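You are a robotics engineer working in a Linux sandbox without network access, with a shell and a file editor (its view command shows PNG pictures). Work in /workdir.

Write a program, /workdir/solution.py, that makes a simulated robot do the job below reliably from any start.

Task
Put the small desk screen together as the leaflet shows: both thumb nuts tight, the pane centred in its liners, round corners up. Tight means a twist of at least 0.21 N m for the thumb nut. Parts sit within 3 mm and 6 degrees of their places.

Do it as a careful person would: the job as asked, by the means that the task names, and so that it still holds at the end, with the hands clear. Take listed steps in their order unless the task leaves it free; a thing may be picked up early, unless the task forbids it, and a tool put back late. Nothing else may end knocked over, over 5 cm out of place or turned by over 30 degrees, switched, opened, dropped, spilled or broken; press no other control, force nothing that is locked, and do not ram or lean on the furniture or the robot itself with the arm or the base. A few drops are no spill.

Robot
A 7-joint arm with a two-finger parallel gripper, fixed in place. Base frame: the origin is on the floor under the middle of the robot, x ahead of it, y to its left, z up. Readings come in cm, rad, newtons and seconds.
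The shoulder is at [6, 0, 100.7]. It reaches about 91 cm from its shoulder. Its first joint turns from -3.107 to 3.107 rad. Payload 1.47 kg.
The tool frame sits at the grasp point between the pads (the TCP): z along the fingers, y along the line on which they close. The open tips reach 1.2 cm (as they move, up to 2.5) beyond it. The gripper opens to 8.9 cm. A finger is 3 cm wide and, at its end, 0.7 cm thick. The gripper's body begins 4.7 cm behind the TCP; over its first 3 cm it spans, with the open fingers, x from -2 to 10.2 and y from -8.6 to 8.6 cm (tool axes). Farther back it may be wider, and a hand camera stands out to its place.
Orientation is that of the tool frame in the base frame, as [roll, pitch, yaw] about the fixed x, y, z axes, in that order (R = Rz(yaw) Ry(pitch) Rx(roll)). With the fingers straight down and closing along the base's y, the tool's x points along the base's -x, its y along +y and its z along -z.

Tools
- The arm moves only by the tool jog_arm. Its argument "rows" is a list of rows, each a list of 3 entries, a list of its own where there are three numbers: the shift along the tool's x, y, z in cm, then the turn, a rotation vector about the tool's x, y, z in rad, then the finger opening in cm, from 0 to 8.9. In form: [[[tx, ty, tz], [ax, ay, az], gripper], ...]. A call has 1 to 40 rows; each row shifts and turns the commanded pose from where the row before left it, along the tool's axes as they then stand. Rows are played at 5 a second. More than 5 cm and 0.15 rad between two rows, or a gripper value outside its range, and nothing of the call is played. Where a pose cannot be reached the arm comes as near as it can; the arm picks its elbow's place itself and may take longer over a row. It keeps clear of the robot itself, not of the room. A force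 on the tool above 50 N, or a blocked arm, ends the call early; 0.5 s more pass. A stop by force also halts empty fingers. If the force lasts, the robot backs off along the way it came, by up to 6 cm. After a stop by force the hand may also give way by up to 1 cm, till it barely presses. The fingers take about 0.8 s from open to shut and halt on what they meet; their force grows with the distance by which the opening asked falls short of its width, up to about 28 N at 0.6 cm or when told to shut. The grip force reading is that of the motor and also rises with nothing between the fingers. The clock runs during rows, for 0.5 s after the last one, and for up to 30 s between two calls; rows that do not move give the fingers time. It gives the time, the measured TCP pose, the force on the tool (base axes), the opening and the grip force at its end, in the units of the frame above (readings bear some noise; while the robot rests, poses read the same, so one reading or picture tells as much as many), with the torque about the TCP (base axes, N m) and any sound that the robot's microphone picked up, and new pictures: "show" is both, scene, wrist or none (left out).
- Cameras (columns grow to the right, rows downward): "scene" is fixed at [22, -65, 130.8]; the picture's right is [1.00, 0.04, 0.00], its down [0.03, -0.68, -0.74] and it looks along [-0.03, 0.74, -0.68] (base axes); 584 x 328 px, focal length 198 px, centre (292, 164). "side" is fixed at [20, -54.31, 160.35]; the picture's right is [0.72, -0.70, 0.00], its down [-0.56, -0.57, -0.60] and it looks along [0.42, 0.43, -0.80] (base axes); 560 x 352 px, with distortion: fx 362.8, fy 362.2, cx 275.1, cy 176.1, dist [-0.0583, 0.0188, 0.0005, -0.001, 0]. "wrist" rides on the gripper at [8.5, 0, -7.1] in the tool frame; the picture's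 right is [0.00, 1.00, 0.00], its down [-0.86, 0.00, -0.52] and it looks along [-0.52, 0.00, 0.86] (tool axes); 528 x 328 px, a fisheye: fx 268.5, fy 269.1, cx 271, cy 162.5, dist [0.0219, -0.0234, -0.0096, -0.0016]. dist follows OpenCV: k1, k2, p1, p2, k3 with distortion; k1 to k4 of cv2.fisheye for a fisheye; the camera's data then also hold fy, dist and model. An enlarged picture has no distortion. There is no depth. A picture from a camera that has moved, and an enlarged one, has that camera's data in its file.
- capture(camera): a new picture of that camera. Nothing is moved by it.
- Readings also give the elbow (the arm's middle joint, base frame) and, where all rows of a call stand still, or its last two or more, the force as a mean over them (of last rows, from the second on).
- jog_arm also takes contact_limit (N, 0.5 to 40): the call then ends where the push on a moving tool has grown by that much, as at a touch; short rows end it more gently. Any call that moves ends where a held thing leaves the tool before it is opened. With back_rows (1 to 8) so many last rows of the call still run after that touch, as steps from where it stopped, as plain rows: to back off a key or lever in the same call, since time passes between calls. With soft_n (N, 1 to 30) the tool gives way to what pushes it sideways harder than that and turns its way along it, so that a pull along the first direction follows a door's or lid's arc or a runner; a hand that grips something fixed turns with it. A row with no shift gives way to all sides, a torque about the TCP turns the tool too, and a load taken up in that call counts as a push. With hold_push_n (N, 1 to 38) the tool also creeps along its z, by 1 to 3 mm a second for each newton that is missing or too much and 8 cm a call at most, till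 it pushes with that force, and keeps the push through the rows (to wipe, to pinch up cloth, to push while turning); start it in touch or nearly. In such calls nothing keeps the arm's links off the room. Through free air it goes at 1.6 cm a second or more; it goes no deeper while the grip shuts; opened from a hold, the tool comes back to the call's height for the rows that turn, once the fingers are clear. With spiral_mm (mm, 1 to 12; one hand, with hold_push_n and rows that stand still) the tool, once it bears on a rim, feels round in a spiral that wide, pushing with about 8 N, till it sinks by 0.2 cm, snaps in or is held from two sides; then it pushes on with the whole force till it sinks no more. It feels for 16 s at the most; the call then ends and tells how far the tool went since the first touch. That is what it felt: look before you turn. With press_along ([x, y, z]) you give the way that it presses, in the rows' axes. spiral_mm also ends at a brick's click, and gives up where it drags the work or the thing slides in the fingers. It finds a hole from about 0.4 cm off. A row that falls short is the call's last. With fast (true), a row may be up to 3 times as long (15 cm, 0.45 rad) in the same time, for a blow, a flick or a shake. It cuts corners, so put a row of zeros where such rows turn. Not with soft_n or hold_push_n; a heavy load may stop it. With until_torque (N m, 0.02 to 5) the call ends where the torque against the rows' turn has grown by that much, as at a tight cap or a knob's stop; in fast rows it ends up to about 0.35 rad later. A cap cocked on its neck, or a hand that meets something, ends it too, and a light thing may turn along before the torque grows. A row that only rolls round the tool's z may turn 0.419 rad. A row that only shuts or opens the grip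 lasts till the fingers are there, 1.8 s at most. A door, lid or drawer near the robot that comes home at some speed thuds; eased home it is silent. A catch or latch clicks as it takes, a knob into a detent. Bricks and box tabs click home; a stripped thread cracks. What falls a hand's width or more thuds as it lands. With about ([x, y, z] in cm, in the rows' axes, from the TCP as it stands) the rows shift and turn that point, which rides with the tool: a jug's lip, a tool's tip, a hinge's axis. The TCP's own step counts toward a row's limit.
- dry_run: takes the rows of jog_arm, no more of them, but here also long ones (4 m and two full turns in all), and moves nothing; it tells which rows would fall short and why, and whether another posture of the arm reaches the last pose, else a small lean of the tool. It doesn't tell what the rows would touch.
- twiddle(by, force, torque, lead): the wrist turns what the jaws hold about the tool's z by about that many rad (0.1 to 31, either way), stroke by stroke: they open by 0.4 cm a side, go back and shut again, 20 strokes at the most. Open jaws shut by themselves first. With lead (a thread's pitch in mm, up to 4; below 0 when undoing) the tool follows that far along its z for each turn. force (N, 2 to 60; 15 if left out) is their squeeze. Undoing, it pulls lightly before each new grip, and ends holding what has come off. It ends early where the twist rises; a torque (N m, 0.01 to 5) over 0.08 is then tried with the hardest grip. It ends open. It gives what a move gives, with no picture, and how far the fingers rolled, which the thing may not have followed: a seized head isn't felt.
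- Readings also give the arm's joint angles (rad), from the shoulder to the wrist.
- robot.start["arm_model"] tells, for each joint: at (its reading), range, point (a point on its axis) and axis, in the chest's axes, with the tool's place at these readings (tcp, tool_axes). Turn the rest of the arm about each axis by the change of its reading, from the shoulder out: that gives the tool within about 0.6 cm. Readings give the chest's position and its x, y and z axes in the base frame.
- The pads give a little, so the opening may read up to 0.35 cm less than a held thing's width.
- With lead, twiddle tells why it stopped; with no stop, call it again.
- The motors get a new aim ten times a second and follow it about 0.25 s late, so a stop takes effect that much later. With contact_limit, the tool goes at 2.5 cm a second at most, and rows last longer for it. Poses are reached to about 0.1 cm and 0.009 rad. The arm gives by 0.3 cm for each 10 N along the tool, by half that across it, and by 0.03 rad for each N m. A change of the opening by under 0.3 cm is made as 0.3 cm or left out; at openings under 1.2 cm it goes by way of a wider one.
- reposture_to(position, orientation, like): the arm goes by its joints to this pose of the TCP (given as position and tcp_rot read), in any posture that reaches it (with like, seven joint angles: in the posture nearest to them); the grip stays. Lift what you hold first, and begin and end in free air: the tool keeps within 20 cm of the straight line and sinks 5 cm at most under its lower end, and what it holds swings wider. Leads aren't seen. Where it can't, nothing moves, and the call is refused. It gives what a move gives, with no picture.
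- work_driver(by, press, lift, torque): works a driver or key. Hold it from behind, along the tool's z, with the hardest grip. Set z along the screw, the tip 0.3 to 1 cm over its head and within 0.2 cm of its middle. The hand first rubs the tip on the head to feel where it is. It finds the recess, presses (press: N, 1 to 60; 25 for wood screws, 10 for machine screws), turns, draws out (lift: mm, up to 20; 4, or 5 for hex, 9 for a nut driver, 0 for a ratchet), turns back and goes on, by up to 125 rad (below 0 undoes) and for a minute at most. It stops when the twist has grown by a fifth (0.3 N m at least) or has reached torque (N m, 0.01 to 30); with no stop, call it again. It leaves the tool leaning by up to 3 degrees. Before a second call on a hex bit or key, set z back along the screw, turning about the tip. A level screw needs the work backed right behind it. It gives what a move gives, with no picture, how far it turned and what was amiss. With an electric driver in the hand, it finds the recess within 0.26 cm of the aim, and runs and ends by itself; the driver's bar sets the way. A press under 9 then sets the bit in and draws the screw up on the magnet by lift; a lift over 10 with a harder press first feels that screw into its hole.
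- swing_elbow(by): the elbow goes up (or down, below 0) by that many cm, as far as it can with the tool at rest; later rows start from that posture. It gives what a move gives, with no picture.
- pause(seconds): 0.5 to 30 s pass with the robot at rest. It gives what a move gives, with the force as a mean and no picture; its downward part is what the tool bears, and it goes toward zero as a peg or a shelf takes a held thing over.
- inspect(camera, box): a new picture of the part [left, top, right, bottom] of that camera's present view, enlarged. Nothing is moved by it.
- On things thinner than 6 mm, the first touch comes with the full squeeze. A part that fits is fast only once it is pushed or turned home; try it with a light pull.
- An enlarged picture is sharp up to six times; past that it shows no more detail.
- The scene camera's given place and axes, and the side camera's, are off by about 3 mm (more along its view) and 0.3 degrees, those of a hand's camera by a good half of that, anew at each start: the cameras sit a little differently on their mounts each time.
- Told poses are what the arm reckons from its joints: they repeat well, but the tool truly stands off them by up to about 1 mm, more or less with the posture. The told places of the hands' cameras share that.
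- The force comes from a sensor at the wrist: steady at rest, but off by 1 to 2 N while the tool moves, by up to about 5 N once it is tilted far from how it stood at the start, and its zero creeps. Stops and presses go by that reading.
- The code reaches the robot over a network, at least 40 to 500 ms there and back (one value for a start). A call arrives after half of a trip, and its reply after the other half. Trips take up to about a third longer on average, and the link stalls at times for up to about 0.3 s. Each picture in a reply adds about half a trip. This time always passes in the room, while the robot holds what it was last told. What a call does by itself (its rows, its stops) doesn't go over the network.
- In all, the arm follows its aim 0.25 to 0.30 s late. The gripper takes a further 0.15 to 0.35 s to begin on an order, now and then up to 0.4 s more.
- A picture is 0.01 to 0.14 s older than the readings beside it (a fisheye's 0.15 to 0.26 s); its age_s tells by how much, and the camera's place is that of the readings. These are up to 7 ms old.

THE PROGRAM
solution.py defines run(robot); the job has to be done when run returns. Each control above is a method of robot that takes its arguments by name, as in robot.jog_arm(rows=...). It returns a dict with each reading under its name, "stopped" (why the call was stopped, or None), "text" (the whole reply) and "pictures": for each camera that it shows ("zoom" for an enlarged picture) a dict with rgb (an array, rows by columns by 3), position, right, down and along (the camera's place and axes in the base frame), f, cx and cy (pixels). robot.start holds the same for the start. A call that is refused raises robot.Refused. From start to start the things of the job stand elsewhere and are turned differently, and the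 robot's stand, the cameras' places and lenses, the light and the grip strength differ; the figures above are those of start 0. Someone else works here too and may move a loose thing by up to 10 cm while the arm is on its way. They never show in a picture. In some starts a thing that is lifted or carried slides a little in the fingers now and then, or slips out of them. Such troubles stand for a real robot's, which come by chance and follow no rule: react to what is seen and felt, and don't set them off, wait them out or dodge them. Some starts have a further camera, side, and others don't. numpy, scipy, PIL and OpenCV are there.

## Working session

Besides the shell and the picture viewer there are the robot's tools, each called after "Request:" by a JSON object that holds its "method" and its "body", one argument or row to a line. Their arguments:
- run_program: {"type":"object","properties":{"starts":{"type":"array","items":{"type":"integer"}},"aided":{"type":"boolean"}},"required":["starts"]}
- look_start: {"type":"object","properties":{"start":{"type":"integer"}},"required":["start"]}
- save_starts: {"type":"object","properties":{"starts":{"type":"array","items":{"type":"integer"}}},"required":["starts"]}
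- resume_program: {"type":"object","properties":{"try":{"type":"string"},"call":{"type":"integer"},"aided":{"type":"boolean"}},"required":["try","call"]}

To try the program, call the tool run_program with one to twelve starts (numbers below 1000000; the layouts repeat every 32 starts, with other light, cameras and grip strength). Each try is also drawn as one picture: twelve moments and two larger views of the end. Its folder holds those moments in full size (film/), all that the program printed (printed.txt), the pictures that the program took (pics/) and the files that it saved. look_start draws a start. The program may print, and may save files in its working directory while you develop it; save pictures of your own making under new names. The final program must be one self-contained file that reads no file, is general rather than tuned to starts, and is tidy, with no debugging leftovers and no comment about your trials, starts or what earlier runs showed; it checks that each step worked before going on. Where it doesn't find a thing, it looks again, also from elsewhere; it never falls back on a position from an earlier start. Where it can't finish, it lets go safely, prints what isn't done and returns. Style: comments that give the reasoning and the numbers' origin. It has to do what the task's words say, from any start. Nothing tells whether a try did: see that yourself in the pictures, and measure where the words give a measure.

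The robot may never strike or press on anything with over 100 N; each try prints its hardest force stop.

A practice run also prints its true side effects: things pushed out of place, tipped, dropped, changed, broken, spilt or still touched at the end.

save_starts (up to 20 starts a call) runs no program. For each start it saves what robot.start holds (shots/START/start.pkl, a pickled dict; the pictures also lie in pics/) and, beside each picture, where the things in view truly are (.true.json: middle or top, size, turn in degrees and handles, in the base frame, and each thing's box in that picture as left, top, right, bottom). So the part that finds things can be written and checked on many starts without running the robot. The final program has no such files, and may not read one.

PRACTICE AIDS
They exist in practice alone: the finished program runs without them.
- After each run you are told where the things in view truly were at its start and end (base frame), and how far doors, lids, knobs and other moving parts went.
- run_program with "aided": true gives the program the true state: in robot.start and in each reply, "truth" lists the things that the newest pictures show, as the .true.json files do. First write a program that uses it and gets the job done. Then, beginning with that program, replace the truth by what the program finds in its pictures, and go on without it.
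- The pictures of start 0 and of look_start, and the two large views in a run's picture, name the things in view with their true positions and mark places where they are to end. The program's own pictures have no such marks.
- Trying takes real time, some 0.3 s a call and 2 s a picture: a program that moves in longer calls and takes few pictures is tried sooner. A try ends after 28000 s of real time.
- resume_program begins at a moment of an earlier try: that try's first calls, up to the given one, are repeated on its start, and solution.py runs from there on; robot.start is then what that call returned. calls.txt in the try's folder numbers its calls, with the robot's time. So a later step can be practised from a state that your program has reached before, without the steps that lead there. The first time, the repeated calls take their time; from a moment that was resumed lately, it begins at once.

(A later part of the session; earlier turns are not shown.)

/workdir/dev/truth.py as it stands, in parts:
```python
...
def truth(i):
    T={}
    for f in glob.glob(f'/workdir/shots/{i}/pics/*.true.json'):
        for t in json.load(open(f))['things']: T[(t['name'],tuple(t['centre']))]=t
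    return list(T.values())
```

```bash
cd /workdir; ls; ls src dev runs; cat src/a_geom.py
```

```text
a.png
b.png
c.png
dev
lib.py
ls.txt
lsstart.py
pics
runs
shots
side0.png
side1.png
solution.py
src
start0
t.py
v.png
v2.png
dev:
base.py
debug.py
fit0.py
mont.py
truth.py

runs:
003_start0
004_start0
005_start0
006_start0

src:
a_geom.py
b_vision.py
c_arm.py
import cv2
import numpy as np
from scipy.spatial import ConvexHull
from scipy.spatial.transform import Rotation


class Trouble(Exception):
    """A step did not work; the message says what was seen or felt."""


# ------------------------------------------------------------------ poses (4 x 4, cm)

def pose(shift=(0, 0, 0), turn=(0, 0, 0)):
    """The pose with this origin, turned by this rotation vector."""
    T = np.eye(4)
    T[:3, :3] = Rotation.from_rotvec(turn).as_matrix()
    T[:3, 3] = shift
    return T


def flat(x, y, z, yaw):
    return pose((x, y, z), (0, 0, yaw))


def raised(T, height):
    return pose((0, 0, height)) @ T


def inv(T):
    return np.linalg.inv(T)


def carry(T, points):
    return np.asarray(points, float) @ T[:3, :3].T + T[:3, 3]


def rotvec(R):
    return Rotation.from_matrix(R[:3, :3]).as_rotvec()


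def heading(R):
    """The part of a rotation that is about the vertical."""
    return np.arctan2(R[1, 0] - R[0, 1], R[0, 0] + R[1, 1])


def lean(T):
    """Angle between a pose's z axis and the vertical."""
    return np.arccos(np.clip(T[2, 2], -1, 1))


def wrap(angle):
    return (angle + np.pi) % (2 * np.pi) - np.pi


def norm(v, axis=None):
    return np.linalg.norm(v, axis=axis)


# ------------------------------------------------------------------ shapes

def box(x0, x1, y0, y1, z0, z1):
    return np.array([[x, y, z] for x in (x0, x1) for y in (y0, y1) for z in (z0, z1)], float)


def prism(half_width, profile):
    """A (y, z) profile drawn out along x."""
    return np.array([[x, y, z] for x in (-half_width, half_width) for y, z in profile], float)


def circle(radius, z, centre=(0, 0), n=24):
    a = np.arange(n) * 2 * np.pi / n
    return np.c_[centre[0] + radius * np.cos(a), centre[1] + radius * np.sin(a), np.full(n, z)]


class Shape:
    """A rigid thing as a union of convex solids, with sample points along its edges.

    `rims` are (points, normal) pairs: the mouths of holes, which show as edges on a face.
    """

    def __init__(self, solids, rims=(), spacing=0.15):
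        self.solids = [np.asarray(s, float) for s in solids]
        self.corners = np.vstack(self.solids)
        self.middle = (self.corners.min(0) + self.corners.max(0)) / 2
        self.radius = norm(self.corners - self.middle, 1).max()
        self.planes, edges = [], []
        for solid in self.solids:
            hull = ConvexHull(solid)
            self.planes.append(np.unique(hull.equations.round(5), axis=0))
            for f, (corners, neighbours) in enumerate(zip(hull.simplices, hull.neighbors)):
                for k, g in enumerate(neighbours):
                    n1, n2 = hull.equations[f, :3], hull.equations[g, :3]
                    if g > f and n1 @ n2 < 0.9995:
                        edges.append((*solid[np.delete(corners, k)], n1, n2, n1 @ n2 < 0.8))
        for points, normal in rims:
            edges += [(a, b, normal, normal, True) for a, b in zip(points, np.roll(points, 1, 0))]
        rows = []
        for a, b, n1, n2, sharp in edges:
            count = max(1, round(norm(b - a) / spacing))
            rows += [np.r_[a + (b - a) * (k + 0.5) / count, (b - a) / norm(b - a), n1, n2, sharp]
                     for k in range(count)]
        rows = np.array(rows)
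        rows = rows[~self._seam(rows)]
        self.points, self.tangents = rows[:, 0:3], rows[:, 3:6]
        self.sides, self.sharp = (rows[:, 6:9], rows[:, 9:12]), rows[:, 12] > 0

    def _seam(self, rows):
        """Where two solids meet flush the union has no edge: half a ring round it is inside."""
        n1, n2 = rows[:, 6:9], rows[:, 9:12]
        across = np.cross(rows[:, 3:6], n1)
        angles = (np.arange(24) + 0.5) * np.pi / 12
        inside = np.mean([self.contains(rows[:, :3] + 0.02 * (np.cos(a) * n1 + np.sin(a) * across))
                          for a in angles], 0)
        bent = (n1 * n2).sum(1) < 0.8
        return (inside > 0.95) | (bent & (abs(inside - 0.5) < 0.03))

    def contains(self, points, margin=0.0):
        return np.any([(points @ p[:, :3].T + p[:, 3]).max(1) < margin for p in self.planes], 0)

    def hides(self, points, eye, margin):
        """Which sight lines from `points` to `eye` pass through the shape, grown by `margin`."""
        hidden = np.zeros(len(points), bool)
        for p in self.planes:
            rate = (eye - points) @ p[:, :3].T
            cut = -(points @ p[:, :3].T + p[:, 3] - margin) / np.where(abs(rate) < 1e-9, 1e-9, rate)
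            enter = np.where(rate <= -1e-9, cut, 0).max(1).clip(0)
            leave = np.where(rate > -1e-9, cut, 1).min(1).clip(max=1)
            hidden |= enter < leave
        return hidden

    def outline(self, eye):
        """Indices of the edge samples that show from `eye` (given in the shape's frame)."""
        front1, front2 = (((eye - self.points) * n).sum(1) > 0 for n in self.sides)
        chosen = np.flatnonzero((front1 != front2) | (front1 & self.sharp))
        return chosen[~self.hides(self.points[chosen], eye, -0.02)]


# The sizes below were measured on the parts, by fitting these shapes to enlarged pictures
# from all round; the outer sizes agree with the listed ones. z = 0 is the underside.
UP, DOWN = np.array([0, 0, 1.0]), np.array([0, 0, -1.0])

# Clamp: origin in the hole, y from the hole to the slot, x along the slot.
FLANGE, SLOT_Y, SLOT_FLOOR, CLAMP_TOP = 0.8, 5.8, 2.8, 6.4
CLAMP = Shape(
    [box(-1.69, 1.69, -1.39, 8.0, 0, 0.78), box(-1.64, 1.64, 5.07, 6.53, 0.78, 2.77)]
    + [[[sx * w, SLOT_Y + sy * y, z] for sx in (-1, 1)
        for w, y, z in ((1.64, 0.73, 0.78), (1.64, 2.18, 0.78), (1.385, 0.73, 6.38), (1.385, 1.275, 6.38))]
       for sy in (-1, 1)]
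    + [box(sx * 1.17, sx * 1.39, SLOT_Y + sy * 0.47, SLOT_Y + sy * 0.73, 2.77, 5.79)
       for sx in (-1, 1) for sy in (-1, 1)],
    rims=[(circle(0.485, 0.78, n=40), UP), (circle(0.485, 0, n=40), DOWN)])

# Thumb nut: a knurled disc on a collar.
NUT_TOP = 1.6
NUT = Shape(
    [np.vstack([circle(1.41, 0.5, n=40), circle(1.41, 1.5, n=40), circle(1.31, NUT_TOP, n=40)]),
     np.vstack([circle(0.9, 0), circle(0.9, 0.5)])],
    rims=[(circle(0.43, NUT_TOP, n=40), UP), (circle(1.31, NUT_TOP, n=40), UP),
          (circle(0.43, 0, n=40), DOWN)], spacing=0.25)

# Liner: a U along x with a thick, flared lip on each wall.
LINER_TOP, LINER_FLOOR = 4.4, 0.3
LINER = Shape(
    [box(-1.1, 1.1, -0.67, 0.67, 0, LINER_FLOOR)]
    + [box(-1.1, 1.1, s * 0.33, s * 0.67, LINER_FLOOR, 3.52) for s in (-1, 1)]
    + [prism(1.1, [(s * 0.33, 3.52), (s * 0.95, 3.52), (s * 0.95, LINER_TOP), (s * 0.55, LINER_TOP),
                   (s * 0.33, 4.02)]) for s in (-1, 1)], spacing=0.12)

# Foot plate: x along it, the studs at -y, two guide ribs behind each stud.
PLATE_TOP, STUD_X, STUD_Y, STUD_TOP = 0.6, 10.0, -3.4, 2.8
STUDS = [np.vstack([circle(0.4, 0.55, c), circle(0.4, 2.63, c), circle(0.3, STUD_TOP, c)])
         for c in ((-STUD_X, STUD_Y), (STUD_X, STUD_Y))]
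RIBS = [box(x + s * 1.85, x + s * 2.19, 0.28, 4.5, 0.55, 0.85) for x in (-STUD_X, STUD_X) for s in (-1, 1)]
PLATE = Shape([box(-17, 17, -5.9, 5.9, 0, 0.55)] + STUDS + RIBS, spacing=0.3)

# Pane: x along it, origin in the middle of its lower edge, the round corners on top.
PANE_HALF, PANE_TOP, PANE_ROUND = 15.0, 17.0, 3.0
PANE = Shape([[[s * x, y, z] for s in (-1, 1) for y in (-0.3, 0.3)
               for x, z in [(PANE_HALF, 0)] + [(PANE_HALF - PANE_ROUND * (1 - np.cos(a)),
                                               PANE_TOP - PANE_ROUND * (1 - np.sin(a)))
                                              for a in np.linspace(0, np.pi / 2, 9)]]], spacing=0.4)


def fingertip(width):
    """How far the tips reach beyond the TCP: they swing on 5.5 cm links, from 1.2 to 2.5 cm."""
    return np.sqrt(5.5 ** 2 - (width / 2 - 0.9) ** 2) - 3.0


def fingers(width):
    """The two fingers with their knuckles, in the tool frame."""
    tip, inner = fingertip(width), width / 2
    sections = [(0.75, 1.55, tip), (1.4, 1.6, tip - 3.5), (2.1, 1.9, tip - 4.6), (4.5, 1.9, tip - 7.5)]
    return Shape([[[sx * half, side * (inner + y), z] for thick, half, z in pair
                   for sx in (-1, 1) for y in (0, thick)]
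                  for pair in zip(sections, sections[1:]) for side in (-1, 1)], spacing=1.0)
```

```bash
cd /workdir; cat src/b_vision.py
```

```text
# ------------------------------------------------------------------ pictures

class Picture:
    """A picture with its camera; `blockers` are (shape, pose) pairs that may hide things in it."""

    def __init__(self, data, blockers=()):
        self.data, self.blockers = data, list(blockers)
        self.pose = np.eye(4)
        axes = np.array([data["right"], data["down"], data["along"]], float).T
        self.pose[:3, :3] = Rotation.from_matrix(axes).as_matrix()
        self.pose[:3, 3] = self.eye = np.array(data["position"], float)
        self.rgb = np.asarray(data["rgb"])
        self.size = np.array(self.rgb.shape[1::-1])
        self.focal = np.array([data["f"], data.get("fy", data["f"])])
        self.centre = np.array([data["cx"], data["cy"]])
        # A gamma of 0.6 lifts the edges of the black liners to the level of the others.
        self.tone = 255 * (self.rgb.astype(np.float32) / 255) ** np.float32(0.6)
        self.smooth = cv2.GaussianBlur(self.tone, (0, 0), 1.0)
        steps = norm(self.smooth[1:-1:3, 2::3][:, :-1] - self.smooth[1:-1:3, :-2:3][:, :-1], 2) / 2
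        self.grain = max(0.4, float(np.median(steps)))
        self.fields = {}

    def project(self, points, camera=None):
        camera = self.pose if camera is None else camera
        local = (np.asarray(points, float) - camera[:3, 3]) @ camera[:3, :3]
        xy, z = local[..., :2], local[..., 2:]
        model, k = self.data.get("model"), self.data.get("dist")
        if model == "fisheye":
            r = norm(xy, -1)[..., None].clip(1e-9)
            a = np.arctan2(r, z)
            xy = xy / r * a * (1 + k[0] * a ** 2 + k[1] * a ** 4 + k[2] * a ** 6 + k[3] * a ** 8)
        else:
            xy = xy / z.clip(1e-3)
            if k is not None:
                r2 = (xy ** 2).sum(-1)[..., None].clip(max=2)
                xy = xy * (1 + k[0] * r2 + k[1] * r2 ** 2 + k[4] * r2 ** 3)
        return xy * self.focal + self.centre

    def inside(self, pixels, border=3):
        return ((pixels > border) & (pixels < self.size - 1 - border)).all(-1)

    def scale(self, point):
        """Pixels per cm at a point."""
        return self.focal[0] / norm(point - self.eye)

    def clear(self, points, margin=0.2):
        """Which points lie in the picture and are not hidden by a blocker."""
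        free = self.inside(self.project(points))
        for shape, T in self.blockers:
            back = inv(T)
            free &= ~shape.hides(carry(back, points), carry(back, self.eye), margin)
        return free

    def edges(self, shape, T):
        """The shape's edge samples that should show: points (own frame), pixels, normals."""
        chosen = shape.outline(carry(inv(T), self.eye))
        chosen = chosen[self.clear(carry(T, shape.points[chosen]))]
        points = shape.points[chosen]
        pixels = self.project(carry(T, points))
        along = self.project(carry(T, points + 0.02 * shape.tangents[chosen])) - pixels
        length = norm(along, 1)
        # An edge that is seen nearly end-on has no direction in the picture.
        keep = length > 0.3 * 0.02 * self.scale(carry(T, shape.middle))
        return points[keep], pixels[keep], (along[:, ::-1] * (-1, 1))[keep] / length[keep, None]

    def field(self, blur):
        """Edge strength (0 to 1) times the edge's doubled angle, as two channels.

        Doubling makes it blind to which side is brighter, which on metal changes with the light.
        """
        blur = max(0.7, round(blur * 2) / 2)
        if blur not in self.fields:
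            inner = min(blur, 1.5)
            tone = cv2.GaussianBlur(self.tone, (0, 0), inner)
            gx, gy = cv2.Sobel(tone, -1, 1, 0) / 8, cv2.Sobel(tone, -1, 0, 1) / 8
            xx, yy, xy = (gx * gx).sum(2), (gy * gy).sum(2), (gx * gy).sum(2)
            total = xx + yy + (2 + 2 * self.grain) ** 2
            self.fields[blur] = cv2.GaussianBlur(np.dstack([(xx - yy) / total, 2 * xy / total]), (0, 0), blur)
        return self.fields[blur]

    def find_edges(self, pixels, normals, span):
        """Along each normal, the offset (px) of the best edge within `span`, and its contrast."""
        offsets = np.arange(-np.ceil(span) - 1, np.ceil(span) + 1.1, 0.5)
        line = pixels[:, None] + offsets[None, :, None] * normals[:, None]
        aside = (normals[:, ::-1] * (-1.5, 1.5))[:, None]
        profile = sum(lookup(self.smooth, line + k * aside) for k in (-1, 0, 1)) / 3
        slope = norm(profile[:, 2:] - profile[:, :-2], 2)
        offsets = offsets[2:-2]
        peak = (slope[:, 1:-1] >= slope[:, :-2]) & (slope[:, 1:-1] > slope[:, 2:])
        merit = np.sqrt(slope[:, 1:-1]) * peak * np.exp(-(offsets / span) ** 2)
        best, row = merit.argmax(1), np.arange(len(pixels))
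        before, at, after = (slope[row, best + k] for k in range(3))
        shift = 0.25 * (before - after) / np.minimum(before - 2 * at + after, -1e-6)
        return offsets[best] + shift.clip(-0.25, 0.25), at * peak[row, best]


def lookup(image, pixels):
    pixels = pixels.astype(np.float32)
    return cv2.remap(image, pixels[..., 0], pixels[..., 1], cv2.INTER_LINEAR, borderMode=cv2.BORDER_REPLICATE)


def nudged(T, pivot, step):
    """T shifted by step[:3] and turned by step[3:] about `pivot`, all in T's own frame."""
    return T @ pose(pivot + step[:3], step[3:]) @ pose(-pivot)


def scan(shape, starts, pictures, shifts, step, samples=150):
    """Edge agreement of each pose in `starts` under each of `shifts` (base frame)."""
    scores = np.zeros((len(starts), len(shifts)))
    for row, T in zip(scores, starts):
        count = 0
        for picture in pictures:
            points, _, normals = picture.edges(shape, T)
            if len(points) < 10:
                continue
            some = np.linspace(0, len(points) - 1, min(samples, len(points))).astype(int)
            nx, ny = normals[some].T
            field = picture.field(0.45 * step * picture.scale(carry(T, shape.middle)))
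            found = lookup(field, picture.project(carry(T, points[some])[None] + shifts[:, None]))
            row += found[..., 0] @ (nx * nx - ny * ny) + found[..., 1] @ (2 * nx * ny)
            count += len(some)
        row /= count + 10
    return scores


def grid(axes, spans, step):
    """Shifts on a grid along the given axes, each out to its span."""
    ranges = [np.arange(-np.floor(s / step), np.floor(s / step) + 0.5) * step for s in spans]
    return np.stack(np.meshgrid(*ranges), -1).reshape(-1, len(spans)) @ np.asarray(axes, float)


class Fit:
    """A fitted pose; `share` of the `count` edge samples in view lie on edges of the pictures."""

    def __init__(self, T, share, count):
        self.pose, self.share, self.count = T, share, count


def refine(shape, T, pictures, slack, span=0.2, prior=None, pivot=None):
    """Moves the pose until the shape's edges lie on those of the pictures.

    `slack` holds the six spreads (cm, rad; in the shape's frame, about `pivot`) by which the pose
    may differ from `prior`. The search narrows from `span` cm to two pixels.
    """
    pivot = shape.middle if pivot is None else np.asarray(pivot, float)
    prior = T if prior is None else prior
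    stiffness = 1 / np.asarray(slack, float)
    hits = count = 0
    for narrowing in (1, 0.7, 0.5, 0.35, 0.25, 0.15, 0):
        slopes, gaps, weights, hits, count = [], [], [], 0, 0
        for picture in pictures:
            points, pixels, normals = picture.edges(shape, T)
            if len(points) < 5:
                continue
            reach = max(2.0, narrowing * span * picture.scale(carry(T, pivot)))
            gap, contrast = picture.find_edges(pixels, normals, reach)
            trust = contrast ** 2 / (contrast ** 2 + (2 + 2 * picture.grain) ** 2)
            moved = [picture.project(carry(nudged(T, pivot, 1e-4 * e), points)) for e in np.eye(6)]
            slopes.append(np.stack([((m - pixels) * normals).sum(1) / 1e-4 for m in moved], 1) / reach)
            gaps.append(gap / reach)
            weights.append(trust)
            hits += ((abs(gap) < 1.5) & (contrast > 1 + 2.5 * picture.grain)).sum()
            count += len(points)
        if count < 10:
            return Fit(T, 0.0, count)
        J, gap, trust = np.vstack(slopes), np.concatenate(gaps), np.concatenate(weights)
        off = inv(prior @ pose(pivot)) @ T @ pose(pivot)
        off = np.r_[off[:3, 3], rotvec(off)]
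        step = np.zeros(6)
        for _ in range(4):
            # Neighbouring samples err alike, so all of them count as about 30 readings.
            w = trust / (1 + ((gap - J @ step) / 0.35) ** 2) * min(1, 30 / count) / 0.25 ** 2
            step = np.linalg.solve(J.T @ (J * w[:, None]) + np.diag(stiffness ** 2),
                                   J.T @ (w * gap) - stiffness ** 2 * off)
        T = nudged(T, pivot, step)
    return Fit(T, hits / count, count)


def locate(shape, starts, pictures, shifts, step, slack, tries=3, pivot=None):
    """The best fit that grows out of the best few cells of a scan."""
    scores = scan(shape, starts, pictures, shifts, step)
    fits = []
    for _ in range(tries):
        i, j = np.unravel_index(scores.argmax(), scores.shape)
        if scores[i, j] < -1:
            break
        fits.append(refine(shape, pose(shifts[j]) @ starts[i], pictures, slack, 1.5 * step, pivot=pivot))
        scores[max(0, i - 1):i + 2, norm(shifts - shifts[j], 1) < 2.1 * step] = -2
    return max(fits, key=lambda fit: fit.share)


def turned(shape, T, angles, axis=UP):
    """T turned about the shape's middle by each of the angles, round an axis of the base frame."""
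    middle = carry(T, shape.middle)
    return [pose(middle, axis * a) @ pose(-middle) @ T for a in angles]
```

```bash
cd /workdir; cat src/c_arm.py; cat dev/debug.py; cat dev/mont.py; cat dev/truth.py
```

```text
# ------------------------------------------------------------------ the arm

FINGERS_DOWN = pose(turn=(0, np.pi, 0))
OPEN = 8.9


class Arm:
    """Moves the tool to poses of the base frame and takes pictures with the hand's camera."""

    def __init__(self, robot):
        self.robot = robot
        self.opening = OPEN
        self.note(robot.start)
        self.aim = self.tool.copy()
        self.lens = Picture(robot.start["pictures"]["wrist"])
        self.mount = inv(self.tool) @ self.lens.pose
        model = robot.start["arm_model"]
        joints, tcp = np.array(model["point"]), np.array(model["tcp"])
        self.shoulder = np.array(robot.start["chest position"]) + joints[1]
        self.span = norm(joints[3] - joints[1]) + norm(joints[5] - joints[3])
        wrist = np.array(model["tool_axes"]) @ (joints[5] - tcp)
        self.wrist_aside, self.wrist_back = norm(wrist[:2]), -wrist[2]

    def note(self, reply):
        self.reply = reply
        self.tool = np.eye(4)
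        self.tool[:3, :3] = Rotation.from_euler("xyz", reply["tcp_rot"]).as_matrix()
        self.tool[:3, 3] = reply["position"]
        self.width = reply["width"]
        self.force = np.array(reply["wrist_force"], float)
        return reply

    def spare(self, T):
        """Reach left over at a pose (cm). The wrist circles the tool's axis, and takes the
        place on that circle that is nearest to the shoulder."""
        s = carry(inv(T), self.shoulder)
        return self.span - np.hypot(norm(s[:2]) - self.wrist_aside, s[2] + self.wrist_back)

    def wind(self, T):
        """The last joint's angle from its end of travel, 0 to 2 pi, in the plain posture."""
        s = carry(inv(T), self.shoulder)
        return np.arctan2(s[1], s[0]) % (2 * np.pi)

    def bearing(self, T):
        return np.arctan2(T[1, 3] - self.shoulder[1], T[0, 3] - self.shoulder[0])

    def path(self, goal, step, wind=None):
        """Poses on the straight way to `goal`, with a soft start and stop.

        The hand turns the way round that keeps the last joint in its range. It may stay up to
        0.5 rad past the end, which the arm makes up for by swinging its elbow, unless `wind`
        names the angle to arrive at.
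        """
        start = self.aim
        now = np.pi - self.reply["joint angles"][6]
        now += wrap(self.wind(start) - now)
        if wind is None:
            wind = now + wrap(self.wind(goal) - now)
            if not -0.5 < wind < 2 * np.pi + 0.5:
                wind = self.wind(goal)
        rough = wind - now + wrap(self.bearing(goal) - self.bearing(start))
        yaw = rough + wrap(heading(goal @ inv(start)) - rough)
        tilt = rotvec(inv(start) @ pose(turn=(0, 0, -yaw)) @ goal)
        shift = goal[:3, 3] - start[:3, 3]
        count = int(np.ceil(max(norm(shift) / step, (abs(yaw) + norm(tilt)) / 0.11, 1)))
        poses = []
        for t in np.arange(1, count + 1) / count:
            t -= 0.3 * np.sin(2 * np.pi * t) / (2 * np.pi)
            T = pose(turn=(0, 0, yaw * t)) @ start @ pose(turn=tilt * t)
            T[:3, 3] = start[:3, 3] + shift * t
            poses.append(T)
        return poses

    def play(self, poses, **options):
        """Plays a list of poses. True if all were played, False if a touch ended it."""
        for first in range(0, len(poses), 40):
            rows = []
            for T in poses[first:first + 40]:
                row = inv(self.aim) @ T
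                rows.append([row[:3, 3].tolist(), rotvec(row).tolist(), self.opening])
                self.aim = T
            reply = self.note(self.robot.jog_arm(rows=rows, **options))
            if "out of reach" in reply["text"]:
                self.aim = self.tool.copy()
                raise Trouble("the arm fell short of a pose")
            if reply["stopped"]:
                self.aim = self.tool.copy()
                return False
        return True

    def move(self, goal, step=3.5, wind=None, via=()):
        """A move through free air."""
        for T in [*via, goal]:
            if self.spare(T) < 0.15:
                raise Trouble("a pose is out of reach")
            poses = self.path(T, step, wind if T is goal else None)
            if not self.play(poses + poses[-1:] * (T is goal)):
                raise Trouble("a move was stopped: %s" % self.reply["stopped"])
        # Rows are relative, so keep the reckoned aim tied to the readings. These scatter round
        # the aim by up to 0.1 cm; only a part of so small a difference is taken over.
        off = inv(self.aim) @ self.tool
        part = 1.0 if norm(off[:3, 3]) > 0.25 or norm(rotvec(off)) > 0.02 else 0.25
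        self.aim = self.aim @ pose(part * off[:3, 3], part * rotvec(off))

    def settle(self, goal, point=(0, 0, 0), within=0.03):
        """Brings `point` (tool frame) to its place at `goal`, sideways to within `within` cm.

        The arm ignores steps under 0.1 cm, so each correction is made as a hop from above.
        """
        wanted = carry(goal, point)
        self.move(goal, via=[raised(goal, 0.25)])
        for _ in range(4):
            miss = wanted - carry(self.tool, point)
            if norm(miss[:2]) < within:
                break
            aim = pose(0.7 * miss) @ self.aim
            self.play([raised(aim, 0.25), aim, aim])

    def feel(self, shift, limit, step=0.2):
        """Shifts the tool (base frame) until it is pushed back by `limit` N. True at a touch."""
        count = int(np.ceil(norm(shift) / step))
        poses = [pose(np.asarray(shift) * k / count) @ self.aim for k in range(1, count + 1)]
        return not self.play(poses, contact_limit=limit)

    def grip(self, opening):
        self.opening = float(opening)
        self.play([self.aim] * 2)
        return self.width

    def unwind(self, goal):
        """Goes to `goal` in the plain posture: elbow up, in the plane of the shoulder and wrist."""
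        like = [self.bearing(goal), 0.2, 0, 1.7, 0, 1.2, np.clip(np.pi - self.wind(goal), -3, 3)]
        self.note(self.robot.reposture_to(
            position=goal[:3, 3].tolist(), like=[float(q) for q in like],
            orientation=Rotation.from_matrix(goal[:3, :3]).as_euler("xyz").tolist()))
        self.aim = self.tool.copy()

    def picture(self, points=None, blockers=()):
        """The hand camera's whole view, or the part of it round `points`, enlarged."""
        if points is None:
            data = self.robot.capture(camera="wrist")["pictures"]["wrist"]
        else:
            pixels = self.lens.project(points, self.tool @ self.mount)
            low, high = pixels.min(0), pixels.max(0)
            # 88 px is a sixth of the width, past which enlarging shows no more.
            half = np.clip((high - low).max() / 2, 44, self.lens.size.min() // 2)
            middle = np.clip((low + high) / 2, half, self.lens.size - half)
            frame = [int(v) for v in (*(middle - half), *(middle + half))]
            data = self.robot.inspect(camera="wrist", box=frame)["pictures"]["zoom"]
        picture = Picture(data, blockers)
        picture.tool = picture.pose @ inv(self.mount)
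        picture.blockers.append((fingers(self.width), picture.tool))
        return picture


# ---- development hooks
import pickle,sys
np.set_printoptions(precision=2,suppress=True,linewidth=220)
PICS=[]
def ps(T): return f"{T[:3,3].round(2).tolist()} yaw {np.degrees(heading(T)):.1f} lean {np.degrees(lean(T)):.1f}"
def log(*a): print(*a,flush=True)
class Spy:
    def __init__(s,r): s.r=r;s.start=r.start;s.Refused=r.Refused;s.n=0
    def __getattr__(s,name):
        f=getattr(s.r,name)
        def call(**k):
            s.n+=1;o=f(**k)
            if 'position' in o and name not in('capture','inspect'):
                extra=[x for x in o['text'].split('\n') if not x.startswith(('t:','position','tcp_rot','wrist_','width','grip_f','joint','elbow','chest'))]
                opt={a:b for a,b in k.items() if a not in('rows','like','position','orientation')}
                print(f"  #{s.n} {name[:4]} n={len(k.get('rows',[]))} {opt or ''} t={o['t']} p={o['position']} F={o['wrist_force']} T={o['wrist_torque']} w={o['width']} g={o['grip_force']} q3,7={o['joint angles'][2]:.1f},{o['joint angles'][6]:.1f}",extra or '',flush=True)
            return o
        return call
def overlay(pic,items,text=''):
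    im=pic.tone.clip(0,255).astype(np.uint8).copy()
    for k,(shape,T) in enumerate(items):
        for u in pic.edges(shape,T)[1]: cv2.circle(im,(int(u[0]*16),int(u[1]*16)),12,[(255,0,0),(0,200,0),(0,80,255)][k%3],-1,cv2.LINE_AA,4)
    cv2.putText(im,text,(3,im.shape[0]-6),0,.5,(255,0,255),2)
    return im
NAMES={}
def show(tag,pic,*fits):
    n=len(PICS)
    names={id(v):k for k,v in globals().items() if isinstance(v,Shape)}
    PICS.append(dict(tag=tag,data=pic.data,tool=getattr(pic,'tool',None),fits=[(names.get(id(s)),f.pose,f.share,f.count) for s,f in fits],blockers=[(names.get(id(s)) or s.solids,T) for s,T in pic.blockers]))
    cv2.imwrite(f'o{n:03d}_{tag}.jpg',overlay(pic,[(s,f.pose) for s,f in fits],f'{n} {tag} '+' '.join(f'{f.share:.2f}' for s,f in fits))[:,:,::-1])
    for s,f in fits: log(f'FIT {n} {tag} {names.get(id(s))} {ps(f.pose)} share {f.share:.2f} n {f.count}')
_run=run
def run(robot):
    try: _run(Spy(robot))
    finally: pickle.dump(PICS,open('pics.pkl','wb'))
import sys,pickle,numpy as np,cv2
def mont(ims,out='/workdir/v.png',cols=4,size=None,labels=None):
    if size: ims=[cv2.resize(i,(size,int(size*i.shape[0]/i.shape[1])),interpolation=cv2.INTER_CUBIC if size>i.shape[1] else cv2.INTER_AREA) for i in ims]
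    h=max(i.shape[0] for i in ims);w=max(i.shape[1] for i in ims);rows=(len(ims)+cols-1)//cols
    W=np.zeros((rows*h,cols*w,3),np.uint8)
    for k,i in enumerate(ims):
        y,x=(k//cols)*h,(k%cols)*w;W[y:y+i.shape[0],x:x+i.shape[1]]=i
        if labels is not None: cv2.putText(W,str(labels[k]),(x+4,y+16),0,.55,(255,0,0),2)
    cv2.imwrite(out,W[:,:,::-1])
if __name__=='__main__':
    P=pickle.load(open(sys.argv[1],'rb'));tags=sys.argv[2].split(',')
    I=[k for k,p in enumerate(P) if p['tag'] in tags]
    mont([P[k]['rgb'] for k in I],labels=I,cols=int(sys.argv[3]) if len(sys.argv)>3 else 4)
import json,glob,numpy as np
def truth(i):
    T={}
    for f in glob.glob(f'/workdir/shots/{i}/pics/*.true.json'):
        for t in json.load(open(f))['things']: T[(t['name'],tuple(t['centre']))]=t
    return list(T.values())
```

View /workdir/start0/pics/000_scene.png

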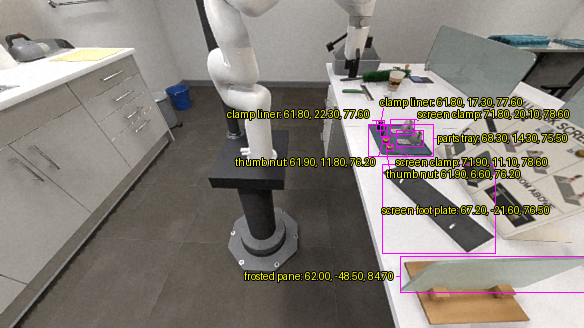

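View /workdir/start0/pics/000_side.png

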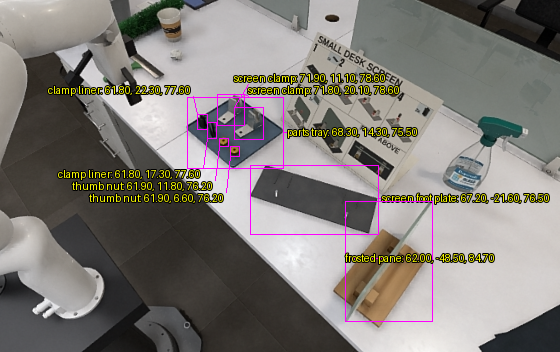

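```bash
cd /workdir; cat solution.py | head -150; tail -30 runs/006_start0/printed.txt | cut -c1-250; python3 -c "
from dev.truth import truth
for t in truth(0): print(t)
"
```

```text
import numpy as np, cv2, pickle
from scipy.spatial.transform import Rotation as Rot
np.set_printoptions(precision=3,suppress=True,linewidth=200)
def rpy(r): return Rot.from_euler('xyz', r).as_matrix()
def rv(v): return Rot.from_rotvec(v).as_matrix()
def Rz(a): return rv([0,0,a])
def wrap(a): return (a+np.pi)%(2*np.pi)-np.pi
DOWN = np.diag([-1.,1.,-1.])
def down(yaw=0., pitch=0.):
    return Rz(yaw) @ rv([0,-pitch,0]) @ DOWN
SH=np.array([6,0,100.7])
def phi(p,R):
    w=R.T@(SH-p); return np.arctan2(w[1],w[0])%(2*np.pi)
def stretch(p,R):
    w=R.T@(SH-p); return np.hypot(np.hypot(w[0],w[1])-7.6,w[2]+24.7)
def azim(p): return np.arctan2(p[1],p[0]-6)
class Arm:
    def __init__(s, robot):
        s.r=robot; s.g=8.9; s.note(robot.start)
    def note(s,o):
        s.last=o; s.p=np.array(o['position'],float); s.R=rpy(o['tcp_rot']); s.q=np.array(o['joint angles']); return o
    def rows(s,p,R,g,step=4.,turn=.14,slack=.5):
        f0=np.pi-s.q[6]; f0+=wrap(phi(s.p,s.R)-f0); f1=phi(p,R)
        near=f0+wrap(f1-f0)
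        if -slack<near<2*np.pi+slack: f1=near
        want=f1-f0+wrap(azim(p)-azim(s.p))
        M=R@s.R.T; yaw=np.arctan2(M[1,0]-M[0,1],M[0,0]+M[1,1]); yaw=want+wrap(yaw-want)
        rest=Rot.from_matrix(s.R.T@Rz(-yaw)@R).as_rotvec(); d=p-s.p
        n=max(1,int(np.ceil(max(np.linalg.norm(d)/step,(abs(yaw)+np.linalg.norm(rest))/turn))))
        out=[];Rc=s.R
        for i in range(1,n+1):
            Rn=Rz(yaw*i/n)@s.R@rv(rest*i/n)
            out.append([(Rc.T@d/n).tolist(),Rot.from_matrix(Rc.T@Rn).as_rotvec().tolist(),g]); Rc=Rn
        return out
    def say(s,tag):
        o=s.last;t=o['text'].replace('\n','; ')
        extra=[x for x in t.split('; ') if not x.startswith(('t:','position','tcp_rot','wrist_','width','grip_f','joint','elbow','chest'))]
        print(f"{tag} t={o['t']} p={o['position']} r={o['tcp_rot']} F={o['wrist_force']} T={o['wrist_torque']} w={o['width']} gf={o['grip_force']} q={np.round(s.q,2).tolist()}",extra,o['stopped'])
    def go(s,p,R=None,g=None,step=4.,fix=0,slack=.5,**k):
        p=np.array(p,float);R=s.R if R is None else R; s.g=s.g if g is None else g
        assert stretch(p,R)<64.5,('reach',p,stretch(p,R))
        for j in range(fix+1):
            rows=s.rows(p,R,s.g,step,slack=slack)
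            for i in range(0,len(rows),40):
                o=s.note(s.r.jog_arm(rows=rows[i:i+40],**k))
                if o['stopped'] or 'out of reach' in o['text']: break
            s.say(f'go{j} err={np.round(p-s.p,2)} {Rot.from_matrix(s.R.T@R).as_rotvec()}')
            if o['stopped'] and not k or 'out of reach' in o['text']: raise RuntimeError('short')
        return o
    def grip(s,g,n=1):
        s.g=g; s.note(s.r.jog_arm(rows=[[[0,0,0],[0,0,0],g]]*n)); s.say('grip')
    def repost(s,p,R):
        p=np.array(p,float)
        s.note(s.r.reposture_to(position=p.tolist(),orientation=Rot.from_matrix(R).as_euler('xyz').tolist(),like=[float(azim(p)),0.2,0,1.7,0,1.2,float(np.clip(np.pi-phi(p,R),-3,3))])); s.say('repost')
CAM_P=np.array([8.5,0,-7.1]); CAM_A=np.array([-0.517,0,0.856])
def project(c,X):
    X=np.atleast_2d(X).astype(float)-c['position']
    x=X@c['right'];y=X@c['down'];z=X@c['along']
    if c.get('model')=='fisheye':
        r=np.hypot(x,y);th=np.arctan2(r,z);k=c['dist']
        td=th*(1+k[0]*th**2+k[1]*th**4+k[2]*th**6+k[3]*th**8);s=td/np.maximum(r,1e-9)
        return np.c_[c['f']*x*s+c['cx'],c['fy']*y*s+c['cy']]
    return np.c_[c['f']*x/z+c['cx'],c.get('fy',c['f'])*y/z+c['cy']]
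def view_pose(target,yaw,pitch,dist,off=0.):
    R=down(yaw,pitch); a=Rot.from_rotvec([0,off,0]).apply(CAM_A)
    return np.array(target)-R@(CAM_P+a*dist),R
class Rec:
    def __init__(s,a): s.a=a;s.P=[]
    def keep(s,o,cam,tag,b=None):
        p=o['pictures'][cam];p['tag']=tag;p['tcp']=(s.a.p.copy(),s.a.R.copy());p['width']=s.a.last['width'];p['box']=b;p['truth']=o.get('truth');s.P.append(p);return p
    def cap(s,tag,cam='wrist'): return s.keep(s.a.r.capture(camera=cam),cam,tag)
    def box(s,tag,b,cam='wrist'): return s.keep(s.a.r.inspect(camera=cam,box=b),'zoom',tag,b)
    def zoom(s,tag,X,rad):
        a=s.a;R=a.R;c=dict(a.r.start['pictures']['wrist'])
        c['position']=a.p+R@CAM_P;c['along']=R@CAM_A;c['right']=R[:,1];c['down']=np.cross(c['along'],c['right'])
        u,v=project(c,X)[0];h=min(160,max(44,268*rad/np.linalg.norm(np.array(X)-c['position'])))
        u=np.clip(u,h,528-h);v=np.clip(v,h,328-h)
        return s.box(tag,[int(u-h),int(v-h),int(u+h),int(v+h)])
    def save(s): pickle.dump(s.P,open('P.pkl','wb'))
def run(robot):
    a=Arm(robot);rec=Rec(a)
    try: main(robot,a,rec)
    finally: rec.save()
def main(robot,a,rec):
    a.repost([58,2,92],down(np.pi))
    log=[]
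    def jog(d,n=1,r=(0,0,0),extra=0,**k):
        o=a.note(robot.jog_arm(rows=[[list(np.array(d)/n),list(np.array(r)/n),a.g]]*n+[[[0,0,0],[0,0,0],a.g]]*extra,**k))
        log.append((np.array(d,float),np.array(r,float),a.p.copy(),a.R.copy(),a.q.copy(),o['t'],n,extra))
    jog([0,0,0]);jog([0,0,0])
    for ax in range(3):
        e=np.eye(3)[ax]
        for s in [.05]*5+[-.05]*5+[.2,-.2,.2,-.2]: jog(e*s)
    for s in [.003]*4+[-.003]*4: jog([0,0,0],r=(0,0,s))
    for k in range(3):
        jog([0,0,4],4);jog([0,0,0]);jog([0,0,-4],4);jog([0,0,0])
    for k in range(2):
        jog([0,0,3],6,contact_limit=5);jog([0,0,0]);jog([0,0,-3],1)
    for k in range(6): jog([0,0,.5])
    pickle.dump(log,open('log.pkl','wb'))
    a.go([56,3,88],down(np.pi,.3))
    for g in (8.9,6,4.5,3.4,2.2,0.6):
        a.grip(g,2);rec.cap('fing')
        if g>5: rec.box('fz',[110,140,270,300]);rec.box('fz',[270,140,430,300])
        else: rec.box('fz',[190,140,350,300])
    a.go([45,-25,115],down(np.pi,0))
    for g in (8.9,3.4,0.6):
        a.grip(g,2)
        c=robot.start['pictures']['scene'];u,v=project(c,a.p+[0,0,4])[0];rec.box('sc',[int(u-50),int(v-50),int(u+50),int(v+50)],'scene')
    a.go([32,-35,112],down(np.pi/2,0))
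    for g in (8.9,3.4,0.6):
        a.grip(g,2)
        c=robot.start['pictures']['scene'];u,v=project(c,a.p+[0,0,4])[0];rec.box('sc',[int(u-65),int(v-65),int(u+65),int(v+65)],'scene')
repost t=3.7 p=[58.01, 2.01, 92.06] r=[-3.138, 0.002, 0.005] F=[0.2, 0.1, 0.2] T=[-0.01, 0.03, 0.01] w=8.89 gf=0.0 q=[0.07, 0.21, -0.03, 1.92, 0.01, 1.02, 0.02] [] None
go0 err=[-0.03  0.02 -0.06] [ 0.004 -0.005  0.003] t=76.8 p=[56.03, 2.98, 88.06] r=[3.138, 0.295, 0.003] F=[1.1, 0.1, 0.1] T=[-0.01, 0.15, 0.02] w=8.89 gf=0.1 q=[0.07, 0.42, -0.02, 1.7, 0.02, 1.31, 0.04] [] None
grip t=77.9 p=[56.01, 2.97, 88.05] r=[3.138, 0.297, 0.004] F=[1.1, 0.2, -0.2] T=[-0.02, 0.17, 0.02] w=8.89 gf=0.0 q=[0.07, 0.42, -0.02, 1.7, 0.02, 1.31, 0.04] ['mean force: [1.01, 0.26, -0.12]'] None
grip t=80.5 p=[56.01, 2.97, 88.05] r=[3.138, 0.297, 0.004] F=[1.0, 0.2, -0.1] T=[-0.02, 0.14, 0.02] w=5.98 gf=0.1 q=[0.07, 0.42, -0.02, 1.7, 0.02, 1.31, 0.04] ['mean force: [0.98, 0.25, -0.14]'] None
grip t=82.6 p=[56.01, 2.97, 88.05] r=[3.138, 0.297, 0.004] F=[0.6, 0.0, 0.1] T=[0.01, 0.07, 0.01] w=4.48 gf=0.1 q=[0.07, 0.42, -0.02, 1.7, 0.02, 1.31, 0.04] ['mean force: [0.95, 0.16, -0.1]'] None
grip t=84.4 p=[56.01, 2.97, 88.05] r=[3.138, 0.297, 0.004] F=[0.8, 0.0, -0.3] T=[0.01, 0.12, 0.01] w=3.39 gf=0.1 q=[0.07, 0.42, -0.02, 1.7, 0.02, 1.31, 0.04] ['mean force: [0.99, 0.15, -0.06]'] None
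grip t=86.3 p=[56.01, 2.97, 88.05] r=[3.138, 0.297, 0.004] F=[1.0, -0.1, 0.0] T=[0.01, 0.14, 0.01] w=2.2 gf=0.1 q=[0.07, 0.42, -0.02, 1.7, 0.02, 1.31, 0.04] ['mean force: [0.98, 0.1, -0.04]'] None
grip t=88.4 p=[56.02, 2.97, 88.05] r=[3.138, 0.297, 0.004] F=[1.0, 0.2, -0.1] T=[-0.03, 0.14, 0.02] w=0.59 gf=0.1 q=[0.07, 0.42, -0.02, 1.7, 0.02, 1.31, 0.04] ['mean force: [1.0, 0.1, -0.05]'] None
go0 err=[0.03 0.04 0.  ] [-0.004  0.002 -0.   ] t=91.7 p=[44.97, -25.04, 115.0] r=[-3.138, 0.002, 0.0] F=[0.3, -0.1, 0.2] T=[0.03, 0.03, 0.01] w=0.59 gf=0.1 q=[-0.26, -0.01, -0.3, 1.52, -0.0, 1.63, -0.57] [] None
grip t=94.2 p=[44.97, -25.04, 115.08] r=[-3.14, 0.003, -0.002] F=[0.5, 0.1, 0.2] T=[0.0, 0.07, 0.01] w=8.89 gf=0.1 q=[-0.26, -0.01, -0.3, 1.52, -0.0, 1.63, -0.57] ['mean force: [0.27, 0.01, 0.05]'] None
grip t=96.0 p=[44.97, -25.04, 115.08] r=[-3.14, 0.003, -0.002] F=[0.1, -0.2, 0.2] T=[0.04, 0.02, 0.01] w=3.36 gf=0.0 q=[-0.26, -0.01, -0.3, 1.52, -0.0, 1.63, -0.57] ['mean force: [0.23, 0.05, 0.04]'] None
grip t=97.9 p=[44.97, -25.04, 115.08] r=[-3.14, 0.003, -0.002] F=[0.1, -0.1, 0.3] T=[0.02, 0.01, 0.01] w=0.53 gf=0.0 q=[-0.26, -0.01, -0.3, 1.52, -0.0, 1.63, -0.57] ['mean force: [0.18, -0.01, 0.08]'] None
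go0 err=[ 0.01 -0.02  0.14] [-0.005  0.     0.002] t=101.1 p=[31.99, -34.98, 111.86] r=[-3.137, 0.0, -1.569] F=[0.1, -0.1, -0.2] T=[0.01, 0.01, 0.01] w=0.53 gf=0.1 q=[-0.47, -0.15, -0.42, 1.75, -0.06, 1.52, 0.69] [] None
grip t=103.2 p=[31.98, -34.96, 111.86] r=[-3.138, -0.002, -1.569] F=[-0.1, 0.0, 0.2] T=[0.01, -0.01, 0.01] w=8.89 gf=0.0 q=[-0.47, -0.15, -0.42, 1.75, -0.06, 1.52, 0.69] ['mean force: [0.17, 0.13, 0.14]'] None
grip t=105.9 p=[31.98, -34.96, 111.86] r=[-3.138, -0.002, -1.569] F=[0.0, 0.3, 0.0] T=[-0.04, -0.01, 0.01] w=3.36 gf=0.0 q=[-0.47, -0.15, -0.42, 1.75, -0.06, 1.52, 0.69] ['mean force: [0.22, 0.14, 0.15]'] None
grip t=107.7 p=[31.98, -34.96, 111.86] r=[-3.138, -0.002, -1.569] F=[0.1, 0.2, 0.3] T=[-0.03, 0.02, 0.01] w=0.49 gf=0.0 q=[-0.47, -0.15, -0.42, 1.75, -0.06, 1.52, 0.69] ['mean force: [0.27, 0.22, 0.13]'] None
{'name': 'screen foot plate', 'centre': [67.2, -21.6, 76.5], 'size': [34.0, 11.8, 3.0], 'yaw': -65.0, 'tilt': 0, 'foot_top_z': [75.0, 78.0], 'box': [382, 164, 495, 253]}
{'name': 'screen clamp', 'centre': [71.8, 20.1, 78.6], 'size': [3.4, 9.4, 6.4], 'yaw': -84.0, 'tilt': 0, 'foot_top_z': [75.4, 81.8], 'box': [390, 119, 414, 134]}
{'name': 'clamp liner', 'centre': [61.8, 22.3, 77.6], 'size': [2.2, 1.9, 4.5], 'yaw': -78.0, 'tilt': 0, 'foot_top_z': [75.4, 79.9], 'box': [376, 120, 384, 130]}
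{'name': 'screen clamp', 'centre': [71.9, 11.1, 78.6], 'size': [3.4, 9.4, 6.4], 'yaw': -95.0, 'tilt': 0, 'foot_top_z': [75.4, 81.8], 'box': [396, 130, 423, 146]}
{'name': 'clamp liner', 'centre': [61.8, 17.3, 77.6], 'size': [2.2, 1.9, 4.5], 'yaw': -110.0, 'tilt': 0, 'foot_top_z': [75.4, 79.9], 'box': [380, 125, 387, 136]}
{'name': 'frosted pane', 'centre': [62.0, -48.5, 84.7], 'size': [30.0, 0.6, 17.0], 'yaw': 4.0, 'tilt': 0, 'foot_top_z': [76.2, 93.2], 'box': [400, 256, 584, 292]}
{'name': 'thumb nut', 'centre': [61.9, 11.8, 76.2], 'size': [2.8, 2.8, 1.6], 'yaw': -90.0, 'tilt': 0, 'foot_top_z': [75.4, 77.0], 'box': [382, 137, 389, 143]}
{'name': 'thumb nut', 'centre': [61.9, 6.6, 76.2], 'size': [2.8, 2.8, 1.6], 'yaw': -90.0, 'tilt': 0, 'foot_top_z': [75.4, 77.0], 'box': [386, 144, 393, 150]}
{'name': 'parts tray', 'centre': [68.3, 14.3, 75.5], 'size': [24.0, 22.0, 1.1], 'yaw': -90.0, 'tilt': 0, 'foot_top_z': [75.0, 76.1], 'box': [368, 124, 433, 156]}
```

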